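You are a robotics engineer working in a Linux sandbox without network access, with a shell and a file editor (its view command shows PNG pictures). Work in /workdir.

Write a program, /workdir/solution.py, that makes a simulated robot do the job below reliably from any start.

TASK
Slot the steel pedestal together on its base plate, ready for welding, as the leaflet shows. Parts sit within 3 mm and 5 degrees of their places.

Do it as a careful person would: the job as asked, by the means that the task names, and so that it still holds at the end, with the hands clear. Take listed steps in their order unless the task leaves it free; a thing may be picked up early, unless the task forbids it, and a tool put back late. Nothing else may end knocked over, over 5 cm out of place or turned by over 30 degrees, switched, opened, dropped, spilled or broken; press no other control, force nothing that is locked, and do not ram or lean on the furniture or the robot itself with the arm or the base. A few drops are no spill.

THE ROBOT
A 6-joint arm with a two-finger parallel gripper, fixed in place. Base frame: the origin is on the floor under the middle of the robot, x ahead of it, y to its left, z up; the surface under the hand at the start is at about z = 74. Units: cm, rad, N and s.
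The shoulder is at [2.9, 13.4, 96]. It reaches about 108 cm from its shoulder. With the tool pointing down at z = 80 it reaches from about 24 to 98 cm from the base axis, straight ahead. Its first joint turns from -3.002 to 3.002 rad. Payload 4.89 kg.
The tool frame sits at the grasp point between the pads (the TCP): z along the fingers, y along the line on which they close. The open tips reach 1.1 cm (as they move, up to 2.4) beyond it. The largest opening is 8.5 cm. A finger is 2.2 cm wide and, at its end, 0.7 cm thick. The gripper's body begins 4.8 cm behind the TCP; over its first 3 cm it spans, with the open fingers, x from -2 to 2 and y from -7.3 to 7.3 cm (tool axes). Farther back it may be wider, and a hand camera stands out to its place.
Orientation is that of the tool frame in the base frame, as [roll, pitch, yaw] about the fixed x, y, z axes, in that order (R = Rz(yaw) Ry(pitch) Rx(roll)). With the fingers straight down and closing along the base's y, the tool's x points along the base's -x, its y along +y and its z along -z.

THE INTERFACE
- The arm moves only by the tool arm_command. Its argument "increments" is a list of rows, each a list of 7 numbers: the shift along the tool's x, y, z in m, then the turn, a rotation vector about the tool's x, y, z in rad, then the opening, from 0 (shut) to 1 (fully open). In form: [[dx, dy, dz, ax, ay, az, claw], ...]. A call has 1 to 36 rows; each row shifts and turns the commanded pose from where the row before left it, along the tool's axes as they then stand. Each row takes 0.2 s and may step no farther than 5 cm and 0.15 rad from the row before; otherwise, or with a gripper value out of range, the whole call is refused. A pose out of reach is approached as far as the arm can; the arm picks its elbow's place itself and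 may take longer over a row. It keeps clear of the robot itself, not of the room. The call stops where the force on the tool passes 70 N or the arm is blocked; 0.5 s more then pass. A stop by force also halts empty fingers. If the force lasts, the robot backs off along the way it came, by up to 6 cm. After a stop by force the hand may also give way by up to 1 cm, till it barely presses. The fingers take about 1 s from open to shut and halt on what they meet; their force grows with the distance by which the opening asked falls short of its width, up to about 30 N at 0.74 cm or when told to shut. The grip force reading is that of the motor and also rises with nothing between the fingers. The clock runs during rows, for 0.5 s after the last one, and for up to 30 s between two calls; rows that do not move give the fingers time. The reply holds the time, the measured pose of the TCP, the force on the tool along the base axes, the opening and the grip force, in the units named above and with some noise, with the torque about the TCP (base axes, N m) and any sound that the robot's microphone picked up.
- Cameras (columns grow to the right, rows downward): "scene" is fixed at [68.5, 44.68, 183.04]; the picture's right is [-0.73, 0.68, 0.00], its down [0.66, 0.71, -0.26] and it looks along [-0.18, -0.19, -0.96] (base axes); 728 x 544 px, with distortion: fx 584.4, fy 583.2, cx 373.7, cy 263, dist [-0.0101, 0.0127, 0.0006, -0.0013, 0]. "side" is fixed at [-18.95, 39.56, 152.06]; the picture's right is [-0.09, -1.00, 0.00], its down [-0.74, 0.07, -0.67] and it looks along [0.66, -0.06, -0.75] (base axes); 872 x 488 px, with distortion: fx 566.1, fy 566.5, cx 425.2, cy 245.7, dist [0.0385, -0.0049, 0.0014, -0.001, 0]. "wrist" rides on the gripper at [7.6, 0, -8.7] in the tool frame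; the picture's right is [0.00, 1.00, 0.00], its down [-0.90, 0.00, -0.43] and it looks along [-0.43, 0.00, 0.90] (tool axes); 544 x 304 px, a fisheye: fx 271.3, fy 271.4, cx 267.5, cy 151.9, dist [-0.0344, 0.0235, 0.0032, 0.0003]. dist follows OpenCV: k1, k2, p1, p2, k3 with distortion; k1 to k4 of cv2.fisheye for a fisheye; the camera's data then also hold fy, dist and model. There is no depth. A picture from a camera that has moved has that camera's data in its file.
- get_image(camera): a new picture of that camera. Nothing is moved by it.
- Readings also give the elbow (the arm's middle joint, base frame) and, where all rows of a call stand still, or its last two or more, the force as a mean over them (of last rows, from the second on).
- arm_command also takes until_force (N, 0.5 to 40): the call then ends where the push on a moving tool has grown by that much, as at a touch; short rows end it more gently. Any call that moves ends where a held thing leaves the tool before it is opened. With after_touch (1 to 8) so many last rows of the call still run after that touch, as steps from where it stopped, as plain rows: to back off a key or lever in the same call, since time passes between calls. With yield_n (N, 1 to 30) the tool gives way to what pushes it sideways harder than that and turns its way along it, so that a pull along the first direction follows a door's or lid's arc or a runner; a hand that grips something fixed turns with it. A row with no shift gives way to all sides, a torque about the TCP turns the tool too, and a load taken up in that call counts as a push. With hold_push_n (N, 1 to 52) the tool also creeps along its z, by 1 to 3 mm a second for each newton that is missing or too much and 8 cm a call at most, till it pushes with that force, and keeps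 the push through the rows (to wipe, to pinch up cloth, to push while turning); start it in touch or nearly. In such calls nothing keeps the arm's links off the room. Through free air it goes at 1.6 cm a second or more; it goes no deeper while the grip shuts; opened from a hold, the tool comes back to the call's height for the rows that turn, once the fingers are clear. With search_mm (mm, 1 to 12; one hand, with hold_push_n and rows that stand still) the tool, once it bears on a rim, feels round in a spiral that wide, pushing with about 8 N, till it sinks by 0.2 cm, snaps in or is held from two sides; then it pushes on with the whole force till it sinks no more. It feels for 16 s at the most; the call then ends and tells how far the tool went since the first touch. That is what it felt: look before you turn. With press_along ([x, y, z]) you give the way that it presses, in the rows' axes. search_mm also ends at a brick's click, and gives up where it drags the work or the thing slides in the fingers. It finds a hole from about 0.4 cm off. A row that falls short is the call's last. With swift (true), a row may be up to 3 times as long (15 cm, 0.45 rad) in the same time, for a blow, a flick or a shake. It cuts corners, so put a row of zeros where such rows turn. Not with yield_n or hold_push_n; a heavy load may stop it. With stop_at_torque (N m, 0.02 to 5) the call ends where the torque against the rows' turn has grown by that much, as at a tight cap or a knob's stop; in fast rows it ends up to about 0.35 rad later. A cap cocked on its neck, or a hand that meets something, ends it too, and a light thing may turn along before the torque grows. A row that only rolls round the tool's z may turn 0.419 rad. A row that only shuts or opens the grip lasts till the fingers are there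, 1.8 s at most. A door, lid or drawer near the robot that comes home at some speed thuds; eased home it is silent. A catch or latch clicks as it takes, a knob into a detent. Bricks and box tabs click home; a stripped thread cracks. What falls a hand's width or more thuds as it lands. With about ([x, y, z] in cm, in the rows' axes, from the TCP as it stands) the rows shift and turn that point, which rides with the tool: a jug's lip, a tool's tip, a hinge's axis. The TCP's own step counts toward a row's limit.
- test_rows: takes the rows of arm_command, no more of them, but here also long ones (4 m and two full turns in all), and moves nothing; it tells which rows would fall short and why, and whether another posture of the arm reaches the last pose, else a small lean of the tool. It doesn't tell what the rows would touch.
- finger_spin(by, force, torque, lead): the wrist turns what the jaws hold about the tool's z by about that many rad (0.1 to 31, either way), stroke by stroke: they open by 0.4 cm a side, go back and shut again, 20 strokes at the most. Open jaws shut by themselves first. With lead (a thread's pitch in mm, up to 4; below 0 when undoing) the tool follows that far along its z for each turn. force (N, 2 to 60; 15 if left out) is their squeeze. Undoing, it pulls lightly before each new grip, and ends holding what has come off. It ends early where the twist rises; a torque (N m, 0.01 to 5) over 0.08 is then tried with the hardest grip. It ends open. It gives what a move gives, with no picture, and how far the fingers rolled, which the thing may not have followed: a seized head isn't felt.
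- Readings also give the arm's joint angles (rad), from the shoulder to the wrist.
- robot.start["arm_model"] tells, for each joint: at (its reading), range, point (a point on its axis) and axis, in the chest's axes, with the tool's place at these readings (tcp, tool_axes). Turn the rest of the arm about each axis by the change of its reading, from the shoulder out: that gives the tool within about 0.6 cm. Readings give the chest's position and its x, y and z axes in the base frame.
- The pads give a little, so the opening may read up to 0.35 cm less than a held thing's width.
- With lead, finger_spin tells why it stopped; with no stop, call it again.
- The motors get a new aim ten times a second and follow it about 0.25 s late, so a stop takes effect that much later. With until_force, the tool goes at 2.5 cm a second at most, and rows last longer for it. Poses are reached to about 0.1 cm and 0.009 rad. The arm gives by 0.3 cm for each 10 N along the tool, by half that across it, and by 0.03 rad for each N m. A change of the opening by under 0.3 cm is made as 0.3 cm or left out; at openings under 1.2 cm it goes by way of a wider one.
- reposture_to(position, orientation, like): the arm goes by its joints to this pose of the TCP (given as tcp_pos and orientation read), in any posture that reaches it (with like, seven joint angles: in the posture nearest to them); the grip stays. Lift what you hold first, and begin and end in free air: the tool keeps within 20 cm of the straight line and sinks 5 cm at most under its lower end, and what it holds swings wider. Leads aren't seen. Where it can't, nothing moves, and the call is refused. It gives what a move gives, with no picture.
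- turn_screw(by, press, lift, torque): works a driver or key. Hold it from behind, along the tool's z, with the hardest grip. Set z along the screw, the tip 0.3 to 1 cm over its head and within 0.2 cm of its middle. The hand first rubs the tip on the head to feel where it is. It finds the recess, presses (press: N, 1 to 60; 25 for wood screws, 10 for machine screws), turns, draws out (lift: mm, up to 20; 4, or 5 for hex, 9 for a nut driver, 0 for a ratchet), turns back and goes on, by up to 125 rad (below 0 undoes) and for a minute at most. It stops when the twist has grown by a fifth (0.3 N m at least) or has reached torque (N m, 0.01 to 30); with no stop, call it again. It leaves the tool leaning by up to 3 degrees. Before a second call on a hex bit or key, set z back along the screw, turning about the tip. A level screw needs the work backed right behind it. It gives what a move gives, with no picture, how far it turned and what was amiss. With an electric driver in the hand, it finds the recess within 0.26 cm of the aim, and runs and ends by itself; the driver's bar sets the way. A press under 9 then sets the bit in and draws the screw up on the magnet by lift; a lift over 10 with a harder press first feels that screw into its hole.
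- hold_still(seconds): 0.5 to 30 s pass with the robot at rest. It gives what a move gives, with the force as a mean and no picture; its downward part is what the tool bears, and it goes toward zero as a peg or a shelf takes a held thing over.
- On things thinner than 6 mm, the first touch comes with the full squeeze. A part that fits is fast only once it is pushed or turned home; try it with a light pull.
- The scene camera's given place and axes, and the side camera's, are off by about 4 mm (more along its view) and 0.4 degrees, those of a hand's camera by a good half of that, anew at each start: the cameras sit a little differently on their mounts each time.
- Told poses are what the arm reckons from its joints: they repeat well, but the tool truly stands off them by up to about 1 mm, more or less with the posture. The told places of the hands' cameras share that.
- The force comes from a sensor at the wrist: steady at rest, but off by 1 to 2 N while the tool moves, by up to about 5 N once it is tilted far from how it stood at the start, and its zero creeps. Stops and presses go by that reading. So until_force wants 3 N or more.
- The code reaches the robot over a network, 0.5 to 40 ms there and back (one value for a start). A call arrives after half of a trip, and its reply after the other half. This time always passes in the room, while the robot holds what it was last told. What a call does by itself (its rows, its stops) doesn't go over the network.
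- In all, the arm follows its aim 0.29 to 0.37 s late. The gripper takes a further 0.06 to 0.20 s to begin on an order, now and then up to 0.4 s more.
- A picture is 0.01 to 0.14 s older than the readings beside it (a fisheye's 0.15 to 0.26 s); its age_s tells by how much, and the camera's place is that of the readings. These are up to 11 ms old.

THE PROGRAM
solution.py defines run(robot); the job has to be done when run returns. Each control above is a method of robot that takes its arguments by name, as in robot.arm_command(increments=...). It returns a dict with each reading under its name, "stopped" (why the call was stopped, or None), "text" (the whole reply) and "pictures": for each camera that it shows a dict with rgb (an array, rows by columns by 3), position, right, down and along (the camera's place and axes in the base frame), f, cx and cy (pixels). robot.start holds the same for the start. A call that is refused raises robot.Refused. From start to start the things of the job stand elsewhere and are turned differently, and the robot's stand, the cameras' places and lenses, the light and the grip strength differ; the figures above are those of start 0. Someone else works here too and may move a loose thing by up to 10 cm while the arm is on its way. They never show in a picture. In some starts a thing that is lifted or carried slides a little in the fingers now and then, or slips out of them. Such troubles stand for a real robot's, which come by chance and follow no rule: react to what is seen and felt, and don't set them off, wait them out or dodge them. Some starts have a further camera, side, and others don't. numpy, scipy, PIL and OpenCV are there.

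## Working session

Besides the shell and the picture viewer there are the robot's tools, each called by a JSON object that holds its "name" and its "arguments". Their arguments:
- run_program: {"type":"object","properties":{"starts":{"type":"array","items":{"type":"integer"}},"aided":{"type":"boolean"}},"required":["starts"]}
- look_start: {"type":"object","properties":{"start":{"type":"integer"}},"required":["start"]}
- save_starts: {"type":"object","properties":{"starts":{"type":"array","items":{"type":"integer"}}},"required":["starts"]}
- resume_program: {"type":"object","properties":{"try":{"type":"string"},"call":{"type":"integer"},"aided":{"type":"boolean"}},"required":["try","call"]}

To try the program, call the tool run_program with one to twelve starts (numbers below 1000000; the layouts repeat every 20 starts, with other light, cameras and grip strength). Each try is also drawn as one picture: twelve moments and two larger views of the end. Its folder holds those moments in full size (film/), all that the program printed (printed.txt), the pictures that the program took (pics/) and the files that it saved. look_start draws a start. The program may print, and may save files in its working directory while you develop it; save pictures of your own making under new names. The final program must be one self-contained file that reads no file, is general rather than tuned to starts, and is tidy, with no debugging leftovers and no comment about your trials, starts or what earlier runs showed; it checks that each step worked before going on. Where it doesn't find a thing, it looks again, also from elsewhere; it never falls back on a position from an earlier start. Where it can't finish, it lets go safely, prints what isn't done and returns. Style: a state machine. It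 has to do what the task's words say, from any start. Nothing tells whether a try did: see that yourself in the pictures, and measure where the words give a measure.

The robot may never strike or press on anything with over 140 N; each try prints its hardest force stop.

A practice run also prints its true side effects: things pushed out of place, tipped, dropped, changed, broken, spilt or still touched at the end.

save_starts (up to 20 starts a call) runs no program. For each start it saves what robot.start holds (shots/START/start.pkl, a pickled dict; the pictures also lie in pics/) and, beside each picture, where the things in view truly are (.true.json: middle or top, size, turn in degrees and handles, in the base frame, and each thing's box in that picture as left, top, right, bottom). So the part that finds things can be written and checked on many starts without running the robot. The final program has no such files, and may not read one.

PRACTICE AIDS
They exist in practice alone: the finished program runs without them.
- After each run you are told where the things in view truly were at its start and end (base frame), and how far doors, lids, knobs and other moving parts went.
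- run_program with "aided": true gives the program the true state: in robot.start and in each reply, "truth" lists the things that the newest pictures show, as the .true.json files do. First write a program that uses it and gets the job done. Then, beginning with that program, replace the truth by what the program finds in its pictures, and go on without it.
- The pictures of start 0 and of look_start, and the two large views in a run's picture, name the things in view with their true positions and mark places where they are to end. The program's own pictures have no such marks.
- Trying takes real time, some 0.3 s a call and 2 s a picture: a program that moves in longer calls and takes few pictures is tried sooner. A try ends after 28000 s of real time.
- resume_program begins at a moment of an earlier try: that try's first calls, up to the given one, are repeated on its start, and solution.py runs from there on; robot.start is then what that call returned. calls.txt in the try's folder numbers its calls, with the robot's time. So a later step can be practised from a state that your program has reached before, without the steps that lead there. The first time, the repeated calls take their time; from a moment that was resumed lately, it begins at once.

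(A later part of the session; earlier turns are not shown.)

```bash
cd /workdir && cat src/p6_job.py
```

```text
# ---------------------------------------------------------------- the job

PROBES = 24
LOW_LEVEL = 0.7
STRETCHES = [(x, y, LOW_LEVEL) for x in (-40, -20, 2, 24, 46) for y in (-13, 5, 21)]
PERCHES = [(0, 0, 6.2), (0, 0, 3.5), (-28, 0, 6.4), (24.5, 2, 5.4), (29.5, -11, 2.9)]    # on top of other parts


@dataclass(eq=False)
class Lead:
    """A place to look at: for a part of one kind, or with no kind for whatever is missing."""
    promise: float
    place: np.ndarray
    kind: Kind = None
    heading: float = QUARTER


class Job:
    """The state machine: each state does one step, checks it and gives the next state."""

    def __init__(self, robot):
        self.arm = Arm(robot)
        self.world = Planner(self.arm)
        self.overview = [self.arm.picture(data) for data in robot.start["pictures"].values()]
        self.leads = []
        self.given_up = []
        self.part = self.plan = self.held = self.lead = self.just_found = None
        self.calibrated = False
        self.tries = Counter()

    def run(self):
        state = self.survey
        while state:
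            try:
                state = state()
            except Trouble as trouble:
                print("trouble:", trouble)
                state = self.recover
        for name, number in Counter(seat.kind.name for seat in self.world.empty).items():
            print(f"not done: {number} x {name} not seen in place")

    def count(self, what):
        """How often this has been tried before."""
        self.tries[what] += 1
        return self.tries[what] - 1

    # ---- helpers

    def travel(self, goal, least=0.0):
        self.arm.move(*self.world.route(goal, least, self.part, self.held), still=2)

    def view(self, place, headings, distance):
        """Pictures of a place from those of these sides that the arm can get to."""
        self.arm.opening, pictures = FULL_OPENING, []
        for heading in headings:
            hand = self.world.viewpoint(place, heading, distance)
            if hand is not None:
                self.travel(hand)
                pictures.append(self.arm.look())
        return pictures

    def missing(self, kind):
        return sum(seat.kind is kind for seat in self.world.empty) > sum(part.kind is kind for part in self.world.loose)

    def begin_search(self, near, stretches):
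        """Lists the stretches to look over, the nearest first and each from three sides."""
        self.leads = [lead for lead in self.leads if lead.kind]
        self.leads += [Lead(promise - norm(np.subtract(place, near)) / 300, np.array(place), None, QUARTER + turn)
                       for place in stretches for promise, turn in ((0.65, 0), (0.45, -0.8), (0.3, 0.8))]

    def look_for(self, kind, *places):
        """Starts a search for a part of that kind, with these places first."""
        self.begin_search(places[0], STRETCHES + PERCHES)
        self.leads += [Lead(1.0, np.array(place), kind) for place in places]

    def lose(self, *places):
        """Forgets where the present part is, so that it is looked for."""
        self.world.loose.remove(self.part)
        self.look_for(self.part.kind, *places)
        self.part = self.held = None

    def find(self, kind, place):
        """Looks closely at a place from three sides; gives a new part of that kind that lies there, or None."""
        world = self.world
        pictures = self.view(place + (0, 0, kind.resting(UPRIGHT)[2, 3] / 3), QUARTER + np.array([-0.9, 0, 0.9]), 23)
        seats = [seat for seat in world.empty if seat.kind is kind and norm((seat.middle - place)[:2]) < 5]
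        for part in identify(pictures, kind, place, world.known_above(place[2]), seats) if len(pictures) > 1 else []:
            if all(norm(part.middle - other.middle) > (1 if other.kind is kind else 0.4) for other in world.loose + world.seated):
                part = part.levelled()
                gap = world.support(part) - part.bottom
                if abs(gap) < 0.3 and abs(part.pose[2, 2] - np.cos(part.rest)) < 1e-6:
                    part = part.moved(z=gap)
                return measure(pictures, part, ON_THE_LEVEL)[0]
        return None

    def check(self, seat, picture):
        """Sees whether a part is in its seat; if it is not seen there, it is looked for."""
        world = self.world
        if not confirm(picture, seat):
            world.seated.remove(seat)
            world.empty = sorted(world.empty + [seat], key=lambda seat: ORDER.index(seat.kind))
            self.look_for(seat.kind, seat.foot)

    def follow_base(self, picture):
        """Measures the base plate, which lies loose; tells whether it was seen."""
        world = self.world

        def fit(base):
            numbers, share = fit_edges(
                lambda numbers: [(picture, placed(base @ pose_of(*numbers), BASE_BORDER))],
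                (0, 0, BASE_TOP, 0), (0.5, 0.5, 0, 0.05), dull_steel, (5, 3, 2, 1.5))
            return shifted(base @ pose_of(*numbers), z=-BASE_TOP), share

        base, share = fit(world.base)
        if share < 0.25:
            rim = placed(shifted(world.base, *-world.base[:3, 3]) @ pose_of(z=BASE_TOP), BASE_RIM)
            fits = [fit(shift @ shifted(world.base, *-world.base[:3, 3]))
                    for _, shift in match_outline(picture, not_bench, rim, world.base[:3, 3], 11, np.pi)]
            base, share = max(fits, key=lambda fit: fit[1], default=(base, 0))
            if share < 0.5:
                return False
        seat = carried(inv(world.base), self.plan.goal.middle)
        if norm(carried(base, seat) - self.plan.goal.middle) > 0.08:
            world.move_base(base)
        return True

    def touch_down(self, hand, bottom):
        """Goes across to a pose and feels down from there; gives the height of the touch, or None."""
        arm = self.arm
        free = arm.force
        arm.move(at_height(arm.aim, hand[2, 3]), hand, step=0.8, still=1)
        if norm((arm.force - free)[:2]) < 3:
            arm.settle(hand)
        return arm.pose[2, 3] if arm.feel(at_height(arm.aim, bottom), 5, step=0.2) else None

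    def feel_home(self, hand, depth, rim):
        """Tries the likeliest places round the hand's till the part sinks that far below the rim."""
        arm, bottom, top = self.arm, hand[2, 3] - 0.6, rim + 0.4
        span = np.linspace(-0.45, 0.45, 31)
        offsets = grid(span, span, 0).reshape(-1, 3)
        odds = prior = np.exp(-norm(offsets, axis=1) / 0.12)
        for _ in range(PROBES):
            height = self.touch_down(at_height(shifted(hand, *offsets[odds.argmax()]), top), bottom)
            if height is None:
                break
            caught = rim - depth + 0.2 < height < rim - 0.08
            if caught:
                arm.feel(at_height(arm.aim, bottom), 14, step=0.2)
                height = arm.pose[2, 3]
            if height < rim - depth + 0.2:
                return True
            gaps = norm(offsets[:, :2] - (arm.pose - hand)[:2, 3], axis=1)
            odds = odds * np.interp(gaps, (0.04, 0.09, 0.17, 0.3), (0.05, 1, 1, 0.3) if caught else (0.03, 0.2, 1, 1))
            if height > rim + 0.25:
                odds, rim = prior, height
            top = max(rim + 0.4, height + depth + 0.3)
        return False

    # ---- states

    def survey(self):
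        """Finds the fixture and the leaflet; looks from further places while it doesn't."""
        arm, attempt = self.arm, self.count("survey")
        if attempt > 4:
            return self.finish
        arm.move(at_height(arm.aim, HIGH))
        if attempt:
            bearing = (0.7, 0.0, 1.4, -0.7)[attempt - 1]
            lookout = pose_of(yaw=bearing) @ hand_at(45, 0, BENCH_HEIGHT + HIGH + 5, 0)
            arm.move(*arm.turning(arm.aim, inv(arm.frame) @ lookout, [0.33, 0.67, 1]), still=2)
            self.overview += [arm.look(camera) for camera in ("wrist", *arm.fixed_cameras)]
        fixture, score = find_fixture([picture.posed(pose_of(z=-BENCH_HEIGHT) @ arm.frame @ picture.pose)
                                       for picture in self.overview])
        if score < 0.6:
            return self.survey
        self.rebase(inv(arm.frame) @ pose_of(z=BENCH_HEIGHT) @ fixture)
        arm.move(*arm.turning(arm.aim, hand_at(0, -8, HIGH, QUARTER, 0.2), [0.33, 0.67, 1]), still=2)
        self.overview += [arm.look(camera) for camera in ("wrist", *arm.fixed_cameras)]
        self.world.leaflet, score = find_leaflet(self.overview)
        return self.calibrate if score > 0.15 else self.survey

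    def rebase(self, change):
        self.arm.rebase(change)
        self.overview = [picture.posed(inv(change) @ picture.pose) for picture in self.overview]
        if self.world.leaflet is not None:
            self.world.leaflet = inv(change) @ self.world.leaflet

    def calibrate(self):
        """Measures the base plate and how the wrist camera sits, from several sides and a touch."""
        arm, middle = self.arm, (0, 0, BASE_TOP)
        arm.mount, arm.opening = np.eye(4), FULL_OPENING
        pictures = []

        def take(heading, distance, aside=0.0):
            self.travel(shifted(looking_at(middle, np.radians(heading), distance), x=aside))
            pictures.append(arm.look())

        def views(numbers, outline=BASE_OUTLINE):
            plate_edges = placed(pose_of(*numbers[:4]), outline)
            return [(picture.posed(picture.pose @ pose_of(*numbers[4:])), plate_edges) for picture in pictures]

        take(90, 28)
        spread = [3, 3, 0.3, 0.1] + [0] * 6
        numbers, _ = fit_edges(lambda numbers: views(numbers, BASE_RIM), [*middle] + [0] * 7, spread, not_bench, (24, 12, 6))
        numbers, share = fit_edges(views, numbers, spread, dull_steel, (5, 3, 2))
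        if share < 0.5:
            return self.survey
        middle = (*numbers[:2], BASE_TOP)
        for side in ((0, 25), (0, 19), (90, 21, -13), (90, 21, 13), (170, 25), (170, 19), (90, 18)):
            take(*side)
        arm.find_bias()
        arm.grip(0)
        reach = finger_reach(0)
        tips_down = hand_at(*middle[:2], BASE_TOP + reach, QUARTER)
        arm.move(shifted(tips_down, z=1.5))
        if not arm.feel(shifted(tips_down, z=-1.5), 4, step=0.1):
            return self.survey
        numbers[2] = arm.pose[2, 3] - reach
        arm.move(shifted(arm.aim, z=3))
        spread = [3, 3, 0, 0.1, 1, 1, 1, 0.02, 0.02, 0.02]
        numbers, share = fit_edges(views, numbers, spread, dull_steel, (8, 5, 3, 2, 1.5))
        if share < 0.6:
            return self.survey
        arm.mount = pose_of(*numbers[4:])
        self.rebase(pose_of(*numbers[:4]) @ pose_of(z=-BASE_TOP))
        self.calibrated = True
        self.begin_search((*RACKS[1][:2], 0), STRETCHES)
        return self.choose

    def choose(self):
        """Looks for what is missing; then takes the next part in the leaflet's order."""
        world = self.world
        kinds = [seat.kind for seat in world.empty if seat.kind not in self.given_up]
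        if not kinds:
            return self.review if self.count("review") < 1 else self.finish
        wanted = [kind for kind in kinds if self.missing(kind)]
        self.leads = [lead for lead in self.leads if lead.kind in wanted or wanted and not lead.kind]
        if self.leads:
            self.lead = max(self.leads, key=lambda lead: lead.promise)
            self.leads.remove(self.lead)
            return self.examine if self.lead.kind else self.scan
        kind = kinds[0]
        if self.count(kind) < 8 + 4 * len(kind.seats):
            for self.part in [part for part in world.loose if part.kind is kind]:
                self.plan = world.plan(self.part)
                if self.plan:
                    return self.approach
        self.given_up.append(kind)
        return self.choose if ORDER.index(kind) > ORDER.index(TOP_PLATE) else self.finish

    def scan(self):
        """Looks over a stretch of the bench and notes what resembles a missing part."""
        place = self.lead.place
        for picture, kind in product(self.view(place, [self.lead.heading], 29), filter(self.missing, ORDER)):
            noted = []
            poses = map(kind.resting, kind.rests)
            for score, part in sightings(picture, kind, poses, place, 13, self.world.known_above(place[2])):
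                spot = np.array([*part.middle[:2], place[2]])
                if score > 0.4 and on_bench(spot, 1) and all(norm(spot - lead.place) > 2.5 for lead in noted):
                    noted.append(Lead(score, spot, kind))
            self.leads += noted[:4]
        return self.choose

    def examine(self):
        """Follows up a lead."""
        kind, place = self.lead.kind, self.lead.place
        self.leads = [lead for lead in self.leads if lead.kind is not kind or norm(lead.place - place) > 1.2]
        part = self.just_found = self.find(kind, place)
        seat = part and next((seat for seat in self.world.empty if seat.kind is kind and part.sits_at(seat, 0.3)), None)
        if seat:
            self.world.empty.remove(seat)
            self.world.seated.append(seat)
        elif part:
            self.world.loose.insert(0, part)
        return self.choose

    def approach(self):
        """Comes to the part and measures it afresh, since it may have been moved."""
        arm, part, grip = self.arm, self.part, self.plan.grip
        hand = part.pose @ grip.hand
        step, arm.opening, hand = {"grasp": (self.grasp, grip.opening, hand), "shove": (self.shove, 0, hand),
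                                   "scoop": (self.scoop, SCOOP_OPENING, scoop_poses(part, grip)[0])}[self.plan.means]
        trusted, self.just_found = part is self.just_found, None
        self.travel(hand @ pose_of(z=-APPROACH), TRAVEL)
        found = confirm(arm.look(), part)
        if not found and not trusted:
            self.lose(part.foot)
            return self.choose
        if found and part.rest == UPRIGHT:
            part.pose = found.pose
        return step

    def shove(self):
        """Sets the fingertips down behind the part and pushes it into the open."""
        arm, part, goal = self.arm, self.part, self.plan.goal
        hand, shift = part.pose @ self.plan.grip.hand, goal.middle - part.middle
        arm.move(hand @ pose_of(z=-1.5), step=1.0)
        if arm.feel(shifted(hand, z=-0.1), 4, step=0.15) and arm.pose[2, 3] > hand[2, 3] + 0.6:
            raise Trouble("the fingers met something")
        arm.move(shifted(arm.pose, z=0.1), still=1)
        arm.feel(shifted(arm.aim, *shift * (1 + 2 * SHOVE_GAP / norm(shift))), 6, step=0.4)
        self.lose(goal.foot, part.foot)
        arm.move(shifted(arm.aim, *-0.5 * shift / norm(shift)) @ pose_of(z=-4), step=1.0)
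        return self.choose

    def scoop(self):
        """Pinches a flat plate's overhanging top edge and swings the plate upright."""
        arm, part, grip = self.arm, self.part, self.plan.grip
        under, lifted = scoop_poses(part, grip)
        arm.move(under @ pose_of(z=-2), step=0.8, still=1)
        arm.settle(under @ pose_of(z=-2), height=0.05)
        arm.feel(under, 5, step=0.3)
        if norm((arm.pose - under)[:3, 3]) > 0.5:
            raise Trouble("the finger did not get under the plate")
        arm.grip(0)
        arm.move(shifted(lifted, z=0.2), step=0.3, still=1)
        self.close(grip)
        held = inv(lifted) @ raised(part, SCOOP_SLOPE)
        swing = [shifted(raised(part, angle) @ inv(held), z=0.6) for angle in np.linspace(SCOOP_SLOPE, QUARTER, 12)]
        arm.move(*swing, still=1)
        if not arm.feel(shifted(arm.aim, z=-2), 4, step=0.15):
            raise Trouble("the plate did not come to stand")
        part.pose = raised(part, QUARTER)
        arm.grip(grip.width + RELEASE_GAP)
        return self.grasp

    def close(self, grip):
        self.arm.grip(0)
        if abs(self.arm.width - grip.width) > 0.3:
            raise Trouble("the grip missed")

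    def grasp(self):
        """Goes in along the fingers, closes them and lifts the part clear."""
        arm, grip = self.arm, self.plan.grip
        hand = self.part.pose @ grip.hand
        start = hand @ pose_of(z=(inv(hand) @ arm.pose)[2, 3] + 0.3)
        arm.move(start, still=1)
        arm.settle(start)
        growth = finger_reach(grip.width) - finger_reach(arm.opening)
        if grip.shallow:
            arm.move(hand @ pose_of(z=-0.8), step=0.6)
        touched = arm.feel(hand @ pose_of(z=(growth + 0.3) * grip.shallow), 5, step=0.1 if grip.shallow else 0.5)
        if (inv(hand) @ arm.pose)[2, 3] < -0.5:
            raise Trouble("the fingers met something")
        if touched or grip.shallow:
            clear = arm.pose @ pose_of(z=-growth - 0.07)
            arm.move(clear, still=1)
            arm.settle(clear, height=0.05)
        self.close(grip)
        x, _, z = (inv(arm.pose) @ hand)[:3, 3]
        self.held = pose_of(x, 0, z) @ inv(grip.hand)
        arm.move(shifted(arm.aim, z=2), step=0.5)
        return self.carry

    def carry(self):
        """Takes the part to just over its goal."""
        arm, world, goal = self.arm, self.world, self.plan.goal
        if goal not in world.empty:
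            self.travel(shifted(goal.pose @ inv(self.held), z=3.2))
            return self.set_down
        entry = 5.1 if goal.kind is END_PLATE else goal.kind.depth
        self.travel(shifted(goal.pose @ inv(self.held), z=entry + 3.2))
        before, picture = goal.middle, arm.look()
        if not self.follow_base(picture):
            self.travel(hand_at(0, -4, 28, QUARTER))
            if not self.follow_base(arm.look()) or self.count("base") > 3:
                return self.finish
            return self.carry
        if norm(goal.middle - before) > 1:
            return self.carry
        if goal.kind is TOP_PLATE:
            found, share = measure([picture], Part(TOP_PLATE, arm.pose @ self.held), (0.3, 0.3, 0.3, 0.01, 0.05, 0.05))
            if share > 0.6:
                self.held = inv(arm.pose) @ found.pose
        return self.insert

    def insert(self):
        """Touches down beside the opening, which shows how the part has slid, and then feels it home."""
        arm, seat = self.arm, self.plan.goal
        hand, hover, depth = seat.pose @ inv(self.held), arm.aim[2, 3], seat.kind.depth
        outward, (along, across) = (seat.pose - self.world.base)[:3, 3] * (1, 1, 0), seat.pose[:3, :2].T
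        aside = outward / norm(outward) if seat.kind in RINGS else along + across * np.copysign(1, across @ outward)
        rim = self.touch_down(at_height(shifted(hand, *0.6 * aside), hover), hand[2, 3] + depth - 0.6)
        if rim is not None and self.feel_home(hand, depth, rim):
            return self.release
        arm.move(at_height(arm.aim, hover + 2), step=0.8)
        return self.put_aside

    def put_aside(self):
        """Finds a place to put the held part down, so that it can be gripped anew."""
        part = Part(self.part.kind, self.arm.pose @ self.held)
        self.plan = self.world.pair(part, [(0, self.plan.grip)], self.world.spots(self.part, part.rest), self.part)
        return self.carry if self.plan else self.finish

    def set_down(self):
        self.arm.feel(shifted(self.plan.goal.pose @ inv(self.held), z=-0.8), 4, step=0.15)
        return self.release

    def release(self):
        arm, world, goal = self.arm, self.world, self.plan.goal
        arm.grip(self.plan.grip.width + RELEASE_GAP)
        if goal in world.empty:
            world.loose.remove(self.part)
            world.empty.remove(goal)
            world.seated.append(goal)
            self.part = self.held = None
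        else:
            self.lose(goal.foot)
        arm.move(arm.aim @ pose_of(z=-4), step=1.0)
        return self.inspect if goal in world.seated else self.choose

    def inspect(self):
        """Checks that the part has stayed in its seat."""
        self.arm.move(shifted(self.arm.aim, z=4), still=2)
        self.check(self.plan.goal, self.arm.look())
        return self.choose

    def review(self):
        """Checks once more the parts that a knock could have unseated."""
        for seat in [seat for seat in self.world.seated if seat.kind in (LUG, *RINGS)]:
            for picture in self.view(seat.middle, [QUARTER], 20):
                self.check(seat, picture)
        return self.choose

    def recover(self):
        """Gets clear after a trouble. A part that is still held goes on; any other is looked for anew."""
        arm = self.arm
        if self.count("recover") > 25:
            return self.finish
        if self.held is not None and abs(arm.width - self.plan.grip.width) < 0.3:
            arm.move(shifted(arm.aim, z=6), step=1.0)
            return self.carry if self.count(self.part) < 2 else self.put_aside
        if self.part in self.world.loose:
            self.lose((*arm.pose[:2, 3], LOW_LEVEL), self.part.foot)
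        arm.grip(min(FULL_OPENING, max(arm.width + RELEASE_GAP, arm.opening)))
        arm.send([arm.aim @ pose_of(z=-4)], 1.0)
        arm.aim = arm.pose
        return self.choose if self.calibrated else self.survey

    def finish(self):
        """Puts down what is still held and takes the hand clear."""
        arm = self.arm
        if self.held is not None:
            arm.send([at_height(arm.aim, 2.5)], 0.3, until_force=4)
            arm.grip(min(FULL_OPENING, arm.width + RELEASE_GAP))
        arm.send([at_height(arm.aim, max(arm.aim[2, 3], 22))], 2.0)
        return None


def run(robot):
    Job(robot).run()
```

```bash
cd /workdir && cat src/dev.py x_drop.py x_cfg.py sm.py lg.py q8.py mkres.py ed.py; ls runs | tail -20
```

```text
# ======== development hooks (not part of the program)
import time as _time, io as _io
_buf = _io.StringIO(); _print = print
def print(*a): _print(*a, file=_buf)
_J = {}
def _r(a, n=2): return np.round(np.array(a, float), n).tolist()
def _ypr(P): return _r(np.degrees(Rotation.from_matrix(P[:3, :3]).as_euler("xyz"))[::-1], 1)
def _desc(p): return p and f"{p.kind.name} {_r(p.middle)} ypr {_ypr(p.pose)}"
def _hand(P): return f"{_r(P[:3, 3], 1)} lean {np.degrees(np.arccos(np.clip(-P[2, 2], -1, 1))):.0f} twist {np.degrees(_J['job'].arm.twist(P)):.0f}"
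def _wrap(name, show, cls=None):
    f = getattr(cls, name) if cls else globals()[name]
    def g(*a, **k):
        r = f(*a, **k); s = show(r, a)
        if s is not None: print("    ", name, s)
        return r
    if cls: setattr(cls, name, g)
    else: globals()[name] = g
_wrap("fit_edges", lambda r, a: (_r(r[0], 3), round(float(r[1]), 2)) if _J["state"] in ("calibrate", "approach", "carry", "inspect", "review") else None)
_wrap("find_fixture", lambda r, a: (_r(r[0][:3, 3]), _ypr(r[0]), round(float(r[1]), 2)))
_wrap("find_leaflet", lambda r, a: (_r(r[0][:3, 3]), _ypr(r[0]), round(float(r[1]), 2)))
_wrap("sightings", lambda r, a: (a[1].name, [(round(float(s), 2), _r(p.middle[:2], 0), round(p.rest, 1)) for s, p in r[:5]]) if _J["state"] == "scan" else None)
_wrap("find", lambda r, a: (a[1].name, _r(a[2], 1), _desc(r), _true(r or Part(a[1], pose_of(*a[2])))), Job)
_wrap("plan", lambda r, a: (_desc(a[1]), r and (r.means if r.means != "grasp" else "", "pick", _hand(a[1].pose @ r.grip.hand), "w", r.grip.width, "tips", _r(r.grip.tips[:3, 3]), "to", _desc(r.goal), _hand(r.goal.pose @ r.grip.hand))), Planner)
_wrap("move_base", lambda r, a: (_r(a[1][:2, 3]), _ypr(a[1])[0]), Planner)
_wrap("find_bias", lambda r, a: _r(a[0].bias, 3), Arm)
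def _true(part):
    J = _J["job"]; T = _J.get("truth")
    c = [(carried(inv(J.arm.frame), t["centre"]), t) for t in T or [] if part.kind.name in t["name"]]
    if not c: return ""
    q, t = min(c, key=lambda c: norm(c[0] - part.middle))
    return f"TRUE-exp {_r(q - part.middle)} at {_r(q)} yaw {t['yaw']} tilt {t['tilt']}"
class _Spy:
    def __init__(s, r): s._r = r; s.n = 0; s.log = []; s.touches = 0; s.snaps = []
    def __getattr__(s, k):
        v = getattr(s._r, k)
        if k in ("start", "Refused") or not callable(v): return v
        def f(**kw):
            s.touches += kw.get("until_force") == 5
            o = _J["inject"](s, v, kw) if k == "arm_command" and "inject" in _J else v(**kw)
            s.n += 1; J = _J.get("job")
            if k == "test_rows":
                if o.get("would fall short"): print("     test_rows:", str(o["would fall short"])[:200])
            elif k == "get_image" and J:
                A = J.arm; p = J.part or (J.plan and J.plan.goal if _J["state"] == "inspect" else None); _J["truth"] = o.get("truth")
                s.log.append(dict(n=s.n, cam=kw["camera"], frame=A.frame.copy(), mount=A.mount.copy(), tcp=A.pose, held=None if J.held is None else J.held.copy(), state=_J.get("state"),
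                                  kind=p and p.kind.name, part=p and p.pose.copy(), truth=o.get("truth"), width=A.width, leaflet=J.world.leaflet))
                msg = _true(Part(p.kind, A.pose @ J.held) if J.held is not None else p) if p else ""
                print(f"   [{s.n}] pic {kw['camera']} tcp {_r(A.pose[:3, 3])} {msg}")
            elif J and (o.get("stopped") or "until_force" in kw or norm(o["contact_force"][:2]) > 5 or _J["state"] in ("scoop", "release", "shove")):
                P = inv(J.arm.frame) @ pose_of(*(o["tcp_pos"] + J.arm.bias), *o["orientation"][::-1])
                print(f"   [{s.n}] t={o['clock']} {kw.get('until_force', '')} at {_r(P[:3, 3])} F {o['contact_force']} M {o['moment']} w {o['width']} | {str(o['stopped']).split(';')[0].replace('stopped in row','r').replace('the force on the tool changed by as much as was asked','F')}")
            return o
        return f
class _Abort(Exception): pass
def _state(name):
    f = getattr(Job, name)
    def g(self):
        _J["state"] = name
        _J["looks"] = _J.get("looks", 0) + 1 if name in ("scan", "examine", "choose") else 0
        if _J["looks"] > 2 * _J.get("patience", 1e9) and self.tries["recover"]: print("NOTE search aborted"); raise _Abort
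        if name == "choose": self.arm.robot.snaps.append(_snap(self))
        else: print(f"== {name} {self.part.kind.name if self.part else ''} call {self.arm.robot.n} t={self.arm.reading.get('clock')} w={self.arm.width}" + (f" lead {self.lead.promise:.2f} {_r(self.lead.place, 1)}" if name in ("scan", "examine") else ""))
        return f(self)
    setattr(Job, name, g)
for _n in "survey calibrate choose scan examine approach shove scoop grasp carry insert put_aside set_down release inspect review recover finish".split():
    if hasattr(Job, _n): _state(_n)
_fh = Job.feel_home
def _pr(s, hand, depth, rim):
    n = s.arm.robot.touches; r = _fh(s, hand, depth, rim)
    print("     PROBE", s.part.kind.name, r, "off", _r((s.arm.pose - hand)[:3, 3]), "touches", s.arm.robot.touches - n, "slide", round(rim - depth - hand[2, 3], 2)); return r
Job.feel_home = _pr
def _snap(J):
    A, W = J.arm, J.world; pl = lambda ps: [(ORDER.index(p.kind), p.pose.tolist()) for p in ps]
    return dict(n=A.robot.n, frame=A.frame.tolist(), mount=A.mount.tolist(), bias=A.bias.tolist(), leaflet=W.leaflet.tolist(), base=W.base.tolist(), loose=pl(W.loose), empty=pl(W.empty), seated=pl(W.seated), opening=float(A.opening),
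                leads=[(float(l.promise), l.place.tolist(), l.kind and ORDER.index(l.kind), float(l.heading)) for l in J.leads])
def _restore(J, S):
    A, W = J.arm, J.world; pl = lambda ps: [Part(ORDER[k], np.array(p)) for k, p in ps]
    A.frame, A.mount, A.bias, W.leaflet, W.base = (np.array(S[k]) for k in ("frame", "mount", "bias", "leaflet", "base"))
    W.loose, W.empty, W.seated = pl(S["loose"]), pl(S["empty"]), pl(S["seated"]); A.aim = A.pose; A.opening = S["opening"]
    J.leads = [Lead(p, np.array(q), None if k is None else ORDER[k], h) for p, q, k, h in S["leads"]]
    J.calibrated = True; J.survey = J.choose; A.robot.n = S["n"]
def run(robot):
    import pickle, traceback
    spy = _Spy(robot); job = _J["job"] = Job(spy); t = _time.time(); _J["state"] = ""
    try:
        if "resume" in _J: _restore(job, _J["resume"])
        if "setup" in _J: _J["setup"](job)
        job.run()
    except _Abort: pass
    except Exception: print("CRASH", traceback.format_exc())
    print("END real", round(_time.time() - t), "s; calls", spy.n, "pics", len(spy.log), "left", [s.kind.name for s in job.world.empty])
    pickle.dump(spy.log, open("log.pkl", "wb")); pickle.dump(spy.snaps, open("snaps.pkl", "wb"))
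    open("full.txt", "w").write(_buf.getvalue())
    _print("\n".join(l[:130] for l in _buf.getvalue().split("\n") if l.startswith(("END", "CRASH", "Trace", "  File", "NOTE search")) or "Error" in l)[-500:])

_DROP = dict(p=0.35, most=5, kinds=None, seed=0)
def _setup(job):
    st = job.arm.robot.start
    rng = np.random.default_rng([_DROP["seed"], int(abs(np.asarray(st["pictures"]["wrist"]["rgb"], float).sum())) % 100000] if st.get("pictures") and "wrist" in st["pictures"] else _DROP["seed"])
    seen, done = set(), []
    def inject(spy, call, kw):
        rows = kw["increments"]
        if _J["state"] == "carry" and job.held is not None and len(rows) > 4 and job.plan.goal in job.world.empty and id(job.plan) not in seen:
            seen.add(id(job.plan)); done.append(job.plan)
            k = job.part.kind
            if sum(d == 1 for d in done if isinstance(d, int)) < _DROP["most"] and (not _DROP["kinds"] or k.name in _DROP["kinds"]) and rng.random() < _DROP["p"]:
                done.append(1); n = int(rng.integers(1, len(rows) - 1))
                w = min(1.0, (job.arm.width + 1.0) / 8.5)
                o = call(increments=(rows[:n] + [r[:6] + [w] for r in rows[n:n + 2]])[:33] + [[0.0] * 6 + [w]] * 3); spy.n += 1
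                o = call(increments=[[0.0] * 7] * 2)
                print(f"NOTE injected drop of {k.name} at row {n}/{len(rows)}")
                o = dict(o); o["stopped"] = "stopped in row 1: the held thing left the tool"
                return o
        return call(**kw)
    _J["inject"] = inject
_J["setup"] = _setup
_DROP.update(p=0.35, most=7, seed=2); _J["patience"]=40
import sys,re,glob
for run in [r.split('/')[1] for a in sys.argv[1:] for r in sorted(glob.glob(f'runs/{a}*' if '_' not in a else f'runs/{a}'))]:
    L=open(f'runs/{run}/full.txt').read().split('\n'); line=[]
    for l in L:
        m=re.match(r'\s+PROBE (.*) (True|False) off (\[.*\]) touches (\d+) slide (\S+)',l)
        if m: o=eval(m[3]); line.append(f"{m[1].split()[1][0]}{m[4]}"+(f"(sl{m[5]})" if abs(float(m[5]))>.15 else '')+(f"[{o[0]},{o[1]}]" if int(m[4])>2 else '')+('' if m[2]=='True' else 'FAIL'))
    print('#####',run,' '.join(line),'| scans',sum(l.startswith('== scan') for l in L),'exam',sum(l.startswith('== examine') for l in L),'base',[l.strip()[10:] for l in L if 'move_base' in l][-1:], 'maxF',max([sum(x*x for x in eval(m[1]))**.5 for l in L for m in [re.search(r' F (\[.*?\])',l)] if m]+[0]).__round__(1),L[-2][L[-2].find('left'):][:60])
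    tr=False; prev=''
    for i,l in enumerate(L):
        o=None
        if l.startswith(('trouble','CRASH','NOTE','== put_aside')) or 'test_rows' in l or 'limit' in l:
            tr=True
            if 'in row 1: the held' not in l: o=l[:90]
        elif tr and l.startswith('     find ') and ', None, ' not in l:
            m=re.search(r"'(\w+ \w+) (\[.*?\]) ypr (\[.*?\])', '(?:TRUE-exp (\[.*?\]).*tilt (\d+))?",l); o=f"  found {m[1]} {m[2]} {m[3]} err {m[4]} tilt {m[5]}"
        elif tr and l.startswith('     plan'):
            m=re.search(r"\('(scoop|shove|)', 'pick', '\[.*?\] lean (\d+).*?'w', (?:np.float64\()?([\d.]+).*'to', '\w+ \w+ (\[.*?\]) ypr \[.*?, .*?, (.*?)\]",l); o=f"  plan {m[1]} lean {m[2]} w {m[3]} to {m[4]} roll {m[5]}" if m else '  NO PLAN'
        elif l.startswith('== inspect'): tr=False
        if o and o!=prev: print(f'  {i+1}',o); prev=o
import pickle,json,glob,sys,os
exec(''.join(open(f).read() for f in sorted(glob.glob('/workdir/src/p[1-9]_*.py'))))
np.set_printoptions(precision=3,suppress=True,linewidth=170)
def rawpic(path):
    d=json.load(open(path[:-4]+'.json')); d['rgb']=cv2.imread(path)[:,:,::-1]; return Picture(d)
def runlog(name):
    d=f'/workdir/runs/{name}'; L=pickle.load(open(d+'/log.pkl','rb'))
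    files=sorted(f for f in glob.glob(d+'/pics/*.png') if not os.path.basename(f).startswith('000')); files.sort(key=lambda f:int(os.path.basename(f).split('_')[0]))
    assert len(files)==len(L),(len(files),len(L))
    for e,f in zip(L,files): e['file']=f
    return L
def pic(e):
    p=rawpic(e['file']); return p.posed(inv(e['frame'])@p.pose@(e['mount'] if e['cam']=='wrist' else np.eye(4)))
def dots(p,P,col=(255,0,0),im=None,r=1,s=1,g=.75):
    if im is None: im=cv2.resize((255*(p.rgb/255)**g).astype('u1'),None,fx=s,fy=s,interpolation=cv2.INTER_CUBIC)
    for q in p.project(P):
        cv2.circle(im,tuple(int((x+.5)*s) for x in np.clip(q,-1e4,1e4)),r,col,-1)
    return im
def sheet(ims,cols,out,scale=1):
    ims=[cv2.resize(i,None,fx=scale,fy=scale,interpolation=cv2.INTER_AREA if scale<1 else cv2.INTER_CUBIC) for i in ims]
    H=max(i.shape[0] for i in ims);W=max(i.shape[1] for i in ims)
    ims=[np.pad(i,((0,H-i.shape[0]),(0,W-i.shape[1]),(0,0))) for i in ims]
    while len(ims)%cols: ims.append(ims[0]*0)
    cv2.imwrite(out,np.vstack([np.hstack(ims[i:i+cols]) for i in range(0,len(ims),cols)])[:,:,::-1])
def label(im,t): cv2.putText(im,str(t),(3,14),0,.5,(255,255,0),1); return im
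def ypr(P): return np.degrees(Rotation.from_matrix(P[:3,:3]).as_euler('xyz'))[::-1]
exec(open('lg.py').read())
L={e['n']:e for e in runlog('017_start0')}
P=[pic(L[n]) for n in (248,250,252)]
place=np.array([29.5,-10.2,2.9])
seen=sorted((s for p in P for s in sightings(p,WEB,place,4.5,[])),key=lambda s:-s[0])
for sc,part in seen[:4]:
    f,sh=measure(P,part,ANY_WAY); print(round(sc,2),part.middle,ypr(part.pose),'->',f.middle,ypr(f.pose),sh)
f,sh=measure(P,seen[0][1],ANY_WAY)
ims=[dots(p,placed(f.pose,WEB.outline(f.pose))[:,:3],s=1.2,g=1) for p in P]
L=runlog('017_start9'); e=[e for e in L if e['n']>=1343][0]; ims.append(dots(pic(e),np.zeros((0,3)),s=1.2))
e=[e for e in L if e['n']==586][0]; ims.append(dots(pic(e),np.zeros((0,3)),s=1.2))
im=cv2.imread(glob.glob('shots/1/pics/*scene.png')[0])[:,:,::-1]; ims.append(cv2.resize(im,None,fx=.67,fy=.67))
sheet(ims,3,'v/a.png')
"""mkres.py RUN CALL : writes x_res.py with the last snapshot at or before CALL"""
import pickle,sys
S=[s for s in pickle.load(open(f'runs/{sys.argv[1]}/snaps.pkl','rb')) if s['n']<=int(sys.argv[2])]
s=[x for x in S if x['n']==S[-1]['n']][0]
open('x_res.py','w').write(f'\n_J["resume"] = {s!r}\n'); print('resume at call',s['n'],'loose',len(s['loose']),'seated',len(s['seated']),'leads',len(s['leads']))
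def sub(f,a,b):
    f='/workdir/src/'+f; s=open(f).read(); assert s.count(a)==1,(f,a,s.count(a)); open(f,'w').write(s.replace(a,b))
def between(f,a,b,new):
    g='/workdir/src/'+f; s=open(g).read(); i=s.index(a); j=s.index(b,i) if b else len(s); open(g,'w').write(s[:i]+new+s[j:])
013_start2
013_start4
014_start2
015_start2
016_start0
016_start14
016_start18
016_start3
016_start5
016_start9
017_start0
017_start14
017_start3
017_start9
018_start10
018_start13
018_start3
018_start5
018_start6
018_start8
```

```bash
cd /workdir && python3 sm.py 018_start5 | cut -c1-220 | head -70; sed -n 355,410p runs/018_start5/full.txt | cut -c1-220
```

```text
##### 018_start5 w24(sl2.78)[0.09,-0.44]FAIL w1 w7[-0.02,0.01] r1 r1 r1 p13(sl2.22)[0.12,-0.04] p1 p3[0.18,0.04] b1 b1 l4[-0.04,0.11] l1 b1 b1 b24(sl0.39)[-0.22,0.02]FAIL b1(sl0.23) b1(sl0.38) b5(sl0.25)[0.1,-0.18] b8(sl
  69 NOTE injected drop of long web at row 4/14
  103 == put_aside long web call 164 t=265.9 w=0.41
  114   found long web [-4.66, -17.39, 0.2] [0.2, -0.0, 90.0] err [-0.11, 0.07, -0.03] tilt 90
  115   plan  lean 0 w 5 to [26.5, -12.6, 3.1] roll 90.0
  131   found long web [26.44, -12.5, 3.1] [0.2, -0.0, 90.0] err [-0.09, 0.08, -0.03] tilt 90
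  132   plan scoop lean 90 w 0.4 to [0.0, -2.0, 3.3] roll 0.0
  255 NOTE injected drop of end plate at row 15/18
  263   found end plate [-7.59, -0.19, 3.95] [-89.9, -0.0, -0.0] err [-0.34, 0.06, -0.08] tilt 6
  264   plan  lean 0 w 0.4 to [-7.77, 0.0, 3.05] roll 0.0
  271 NOTE injected drop of end plate at row 4/6
  279   found end plate [-7.78, 0.49, 3.6] [91.1, 13.4, 0.7] err [0.0, 0.08, 0.07] tilt 14
  280   plan  lean 13 w 0.4 to [0.0, -14.0, 2.95] roll 0.0
  296   found end plate [0.09, -11.23, 0.2] [-179.9, -0.0, 90.0] err [-0.04, 0.13, -0.03] tilt 90
  297   plan  lean 0 w 5.8 to [24.4, -9.65, 3.1] roll 90.0
  304 trouble: stopped in row 4: the held thing left the tool; the commanded pose is now the mea
  310   found end plate [0.08, -11.21, 0.2] [-179.8, 0.0, 90.0] err [-0.11, 0.04, -0.03] tilt 90
  311   plan  lean 0 w 5.8 to [24.4, -9.65, 3.1] roll 90.0
  319 trouble: stopped in row 4: the held thing left the tool; the commanded pose is now the mea
  330   found end plate [1.01, -11.46, 0.2] [-176.3, 0.0, 90.0] err [-0.11, 0.07, -0.03] tilt 90
  331   plan  lean 0 w 5.8 to [24.4, -9.65, 3.1] roll 90.0
  347   found end plate [24.4, -9.72, 3.1] [179.9, -0.0, 90.0] err [-0.1, 0.06, -0.03] tilt 90
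  348   plan scoop lean 90 w 0.4 to [7.77, -0.0, 3.05] roll 0.0
  365 NOTE injected drop of end plate at row 2/17
  406 NOTE injected drop of end plate at row 6/18
  414   found end plate [-21.62, -0.65, 1.6] [120.8, -0.0, 90.0] err [-0.02, 0.11, -0.03] tilt 90
  415   plan  lean 0 w 5.9 to [24.4, -12.35, 3.1] roll 90.0
  431   found end plate [24.42, -12.5, 3.1] [-0.2, 0.0, 90.0] err [-0.05, 0.09, -0.03] tilt 90
  432   plan scoop lean 90 w 0.4 to [-7.77, -0.0, 3.05] roll 0.0
  451 NOTE injected drop of end plate at row 7/22
  459   found end plate [7.1, -10.84, 0.56] [144.8, -2.8, 82.0] err [-0.05, 0.07, 0.11] tilt 82
  460   plan  lean 8 w 5.8 to [24.4, -9.65, 3.1] roll 90.0
  476   found end plate [24.36, -9.62, 3.1] [-179.7, -0.0, 90.0] err [-0.12, 0.03, -0.03] tilt 90
  477   plan scoop lean 90 w 0.4 to [-7.77, -0.0, 3.05] roll 0.0
  496 NOTE injected drop of end plate at row 14/22
  504   found end plate [-5.07, -11.96, 0.2] [89.6, 0.0, 90.0] err [-0.04, 0.09, -0.03] tilt 90
  505   plan  lean 0 w 5.9 to [24.4, -12.35, 3.1] roll 90.0
  521   found end plate [24.46, -12.32, 3.1] [0.2, -0.0, 90.0] err [-0.09, 0.05, -0.03] tilt 90
  522   plan scoop lean 90 w 0.4 to [-7.77, -0.0, 3.05] roll 0.0
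  559 trouble: stopped in row 4: the held thing left the tool; the commanded pose is now the mea
  565   found top plate [29.48, -11.05, 2.63] [0.2, 0.0, 0.0] err [-0.02, 0.04, -0.06] tilt 0
  566   plan  lean 0 w 5.6 to [0.0, 0.0, 6.25] roll 0.0
  766 == put_aside corner boss call 1045 t=1707.6 w=2.0
  777   found corner boss [-0.09, -14.03, 1.25] [3.8, 0.0, -0.0] err [-0.01, 0.09, -0.08] tilt 0
  778   plan  lean 0 w 2.0 to [-10.31, 5.21, 1.35] roll 0.0
  957 == put_aside corner boss call 1327 t=2143.7 w=1.96
  960 trouble: stopped in row 8: the held thing left the tool; the commanded pose is now the mea
  966   found corner boss [23.34, 1.62, 2.37] [-151.8, -0.0, 90.0] err [-0.08, 0.11, -0.0] tilt 90
  967   plan  lean 45 w 2.0 to [24.5, 4.5, 2.65] roll 0.0
  983   found corner boss [24.5, 4.44, 2.65] [0.0, 0.0, 0.0] err [-0.1, 0.12, -0.08] tilt 0
  984   plan  lean 0 w 2.0 to [10.29, -5.19, 1.35] roll 0.0
   [482] t=800.2 5 at [24.39, -6.35, 4.29] F [1.0, 0.4, 2.9] M [0.24, -0.1, -0.04] w 1.92 | None
   [483] t=802.3  at [24.4, -6.3, 4.45] F [2.6, 0.7, 7.7] M [0.06, 0.21, -0.14] w 1.26 | None
   [484] t=805.7  at [24.36, -7.29, 7.84] F [1.0, 0.4, 1.3] M [0.22, -0.09, -0.06] w 0.41 | None
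   [485] t=807.0  at [24.37, -7.29, 7.83] F [0.8, 0.5, 1.1] M [0.19, -0.08, -0.05] w 0.41 | None
   [486] t=810.2  at [24.35, -12.91, 10.67] F [0.8, 0.9, -0.9] M [-0.1, 0.12, 0.01] w 0.41 | None
   [487] t=812.2 4 at [24.41, -12.87, 9.96] F [0.3, 0.2, 0.2] M [0.0, 0.04, 0.02] w 0.41 | r 7: F
   [488] t=813.7  at [24.41, -12.87, 9.97] F [0.4, 0.5, 0.2] M [-0.05, 0.04, 0.02] w 1.29 | None
== grasp end plate call 488 t=813.7 w=1.29
   [491] t=817.3 5 at [24.41, -12.84, 7.99] F [0.4, 0.2, 0.4] M [0.0, 0.05, 0.03] w 1.29 | None
== carry end plate call 493 t=820.4 w=0.41
NOTE injected drop of end plate at row 2/17
   [495] t=824.1  at [19.14, -8.73, 10.1] F [-0.6, -0.2, 1.8] M [0.02, 0.14, -0.02] w 0.48 | r 1: the held thing left the tool
trouble: stopped in row 1: the held thing left the tool
== recover end plate call 495 t=824.1 w=0.48
== carry end plate call 496 t=825.9 w=0.41
   [498] pic wrist tcp [7.77, -0.05, 13.46] TRUE-exp [-0.07, -3.03, -2.15] at [7.7, -3.06, 9.17] yaw 46.0 tilt 8
     fit_edges ([0.004, -0.016, 1.0, 0.0], 0.88)
== insert end plate call 498 t=828.8 w=0.41
   [500] t=836.6 5 at [8.38, 0.65, 8.31] F [1.1, 0.2, 0.0] M [-0.02, 0.19, 0.03] w 0.41 | r 29: F
   [505] t=842.6 5 at [7.76, 0.04, 8.31] F [0.6, 0.5, 0.9] M [-0.05, 0.04, 0.03] w 0.41 | r 4: F
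   [510] t=849.5 5 at [7.82, -0.07, 8.28] F [1.0, 0.0, 0.2] M [0.04, 0.07, 0.02] w 0.41 | r 9: F
   [513] t=854.1 5 at [7.69, -0.09, 8.3] F [1.2, 0.2, 0.1] M [0.01, 0.12, 0.03] w 0.41 | r 8: F
   [518] t=861.0 5 at [7.91, 0.09, 8.26] F [0.8, -0.4, -0.2] M [0.07, 0.02, 0.03] w 0.41 | r 8: F
   [521] t=865.6 5 at [7.63, 0.01, 8.27] F [2.3, -3.2, 1.5] M [0.0, 0.0, 0.09] w 0.41 | r 8: F
   [523] t=869.2 5 at [7.68, 0.18, 8.27] F [1.1, -0.4, 0.4] M [0.06, 0.07, 0.04] w 0.41 | r 8: F
   [526] t=874.1 5 at [8.06, -0.08, 8.24] F [1.4, 0.0, 0.0] M [0.02, 0.16, 0.03] w 0.41 | r 9: F
   [531] t=880.9 5 at [7.79, -0.14, 8.25] F [0.7, -0.2, 0.2] M [0.05, 0.07, 0.03] w 0.41 | r 9: F
   [533] t=884.7 5 at [7.86, 0.21, 8.25] F [1.4, -0.3, 0.4] M [0.05, 0.15, 0.03] w 0.41 | r 9: F
   [535] t=887.2  at [7.6, -0.1, 9.48] F [5.1, -3.7, -0.9] M [-0.14, -0.02, 0.12] w 0.44 | None
   [536] t=888.2  at [7.57, -0.17, 9.51] F [5.9, -3.4, -0.6] M [-0.19, -0.1, 0.12] w 0.44 | None
   [537] t=889.3  at [7.58, -0.15, 9.48] F [4.9, -4.3, 0.2] M [-0.2, -0.12, 0.13] w 0.44 | None
   [538] t=891.3 5 at [7.6, -0.18, 8.49] F [5.0, -3.8, -2.1] M [-0.1, -0.01, 0.14] w 0.41 | r 8: F
   [540] t=895.3 5 at [7.72, -0.2, 8.26] F [1.4, -0.1, 0.8] M [0.0, 0.14, 0.03] w 0.41 | r 10: F
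   [545] t=902.2 5 at [7.97, -0.18, 8.22] F [1.3, -0.8, 0.3] M [0.11, 0.1, 0.04] w 0.41 | r 9: F
   [546] t=904.1 14 at [7.92, -0.13, 8.08] F [1.0, 0.2, -1.2] M [0.02, 0.12, 0.03] w 0.41 | r 7: F
   [551] t=911.4 5 at [7.94, -0.13, 7.73] F [1.0, 0.1, -0.7] M [0.03, 0.13, 0.03] w 0.41 | r 11: F
   [552] t=913.4 14 at [7.89, -0.05, 7.26] F [1.0, -0.2, -0.6] M [0.06, 0.08, 0.02] w 0.41 | r 8: F
     PROBE end plate True off [0.12, -0.04, 2.07] touches 13 slide 2.22
== release end plate call 552 t=913.4 w=0.41
   [553] t=914.9  at [7.94, -0.17, 7.29] F [1.9, 1.1, 0.1] M [-0.13, 0.27, 0.02] w 1.29 | None
   [554] t=916.3  at [7.93, -0.16, 11.33] F [0.7, 0.1, -0.9] M [-0.01, 0.1, 0.01] w 1.29 | None
== inspect  call 554 t=916.3 w=1.29
   [556] pic wrist tcp [7.92, -0.19, 15.33] TRUE-exp [0.07, -5.04, 0.82] at [7.84, -5.04, 3.87] yaw 45.0 tilt 0
     fit_edges ([-0.009, -0.0, 0.0, 0.042, -0.0, 0.0], 0.36)
     plan ('end plate [-33.0, -5.0, 3.45] ypr [0.0, 0.0, 0.0]', ('', 'pick', '[-33.0, -5.0, 5.6] lean 0 twist -78', 'w', 0.4, 'tips', [0.0, 0.0, -3.2], 'to', 'end plate [-7.77, 0.0, 3.05] ypr [-90.0, 0.0, 0.0]', '[-7.8, 
== approach end plate call 557 t=917.6 w=1.29
   [559] pic wrist tcp [-32.92, -5.04, 10.28] TRUE-exp [-0.03, 0.17, -0.08] at [-33.03, -4.83, 3.37] yaw -45.0 tilt 0
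     fit_edges ([-0.029, 0.04, -0.0, 0.002, -0.0, -0.0], 1.0)
== grasp end plate call 559 t=922.4 w=1.89
   [562] t=927.0 5 at [-33.06, -5.03, 5.52] F [0.8, 0.0, 0.2] M [0.02, 0.1, 0.04] w 1.89 | None
== carry end plate call 564 t=930.1 w=0.41
NOTE injected drop of end plate at row 6/18
   [566] t=934.5  at [-18.6, -2.13, 9.43] F [0.8, 0.4, -0.5] M [-0.05, 0.11, 0.02] w 0.0 | r 1: the held thing left the tool
trouble: stopped in row 1: the held thing left the tool
== recover end plate call 566 t=934.5 w=0.0
== examine  call 568 t=937.8 w=1.0 lead 1.00 [-18.6, -2.1, 0.7]
```

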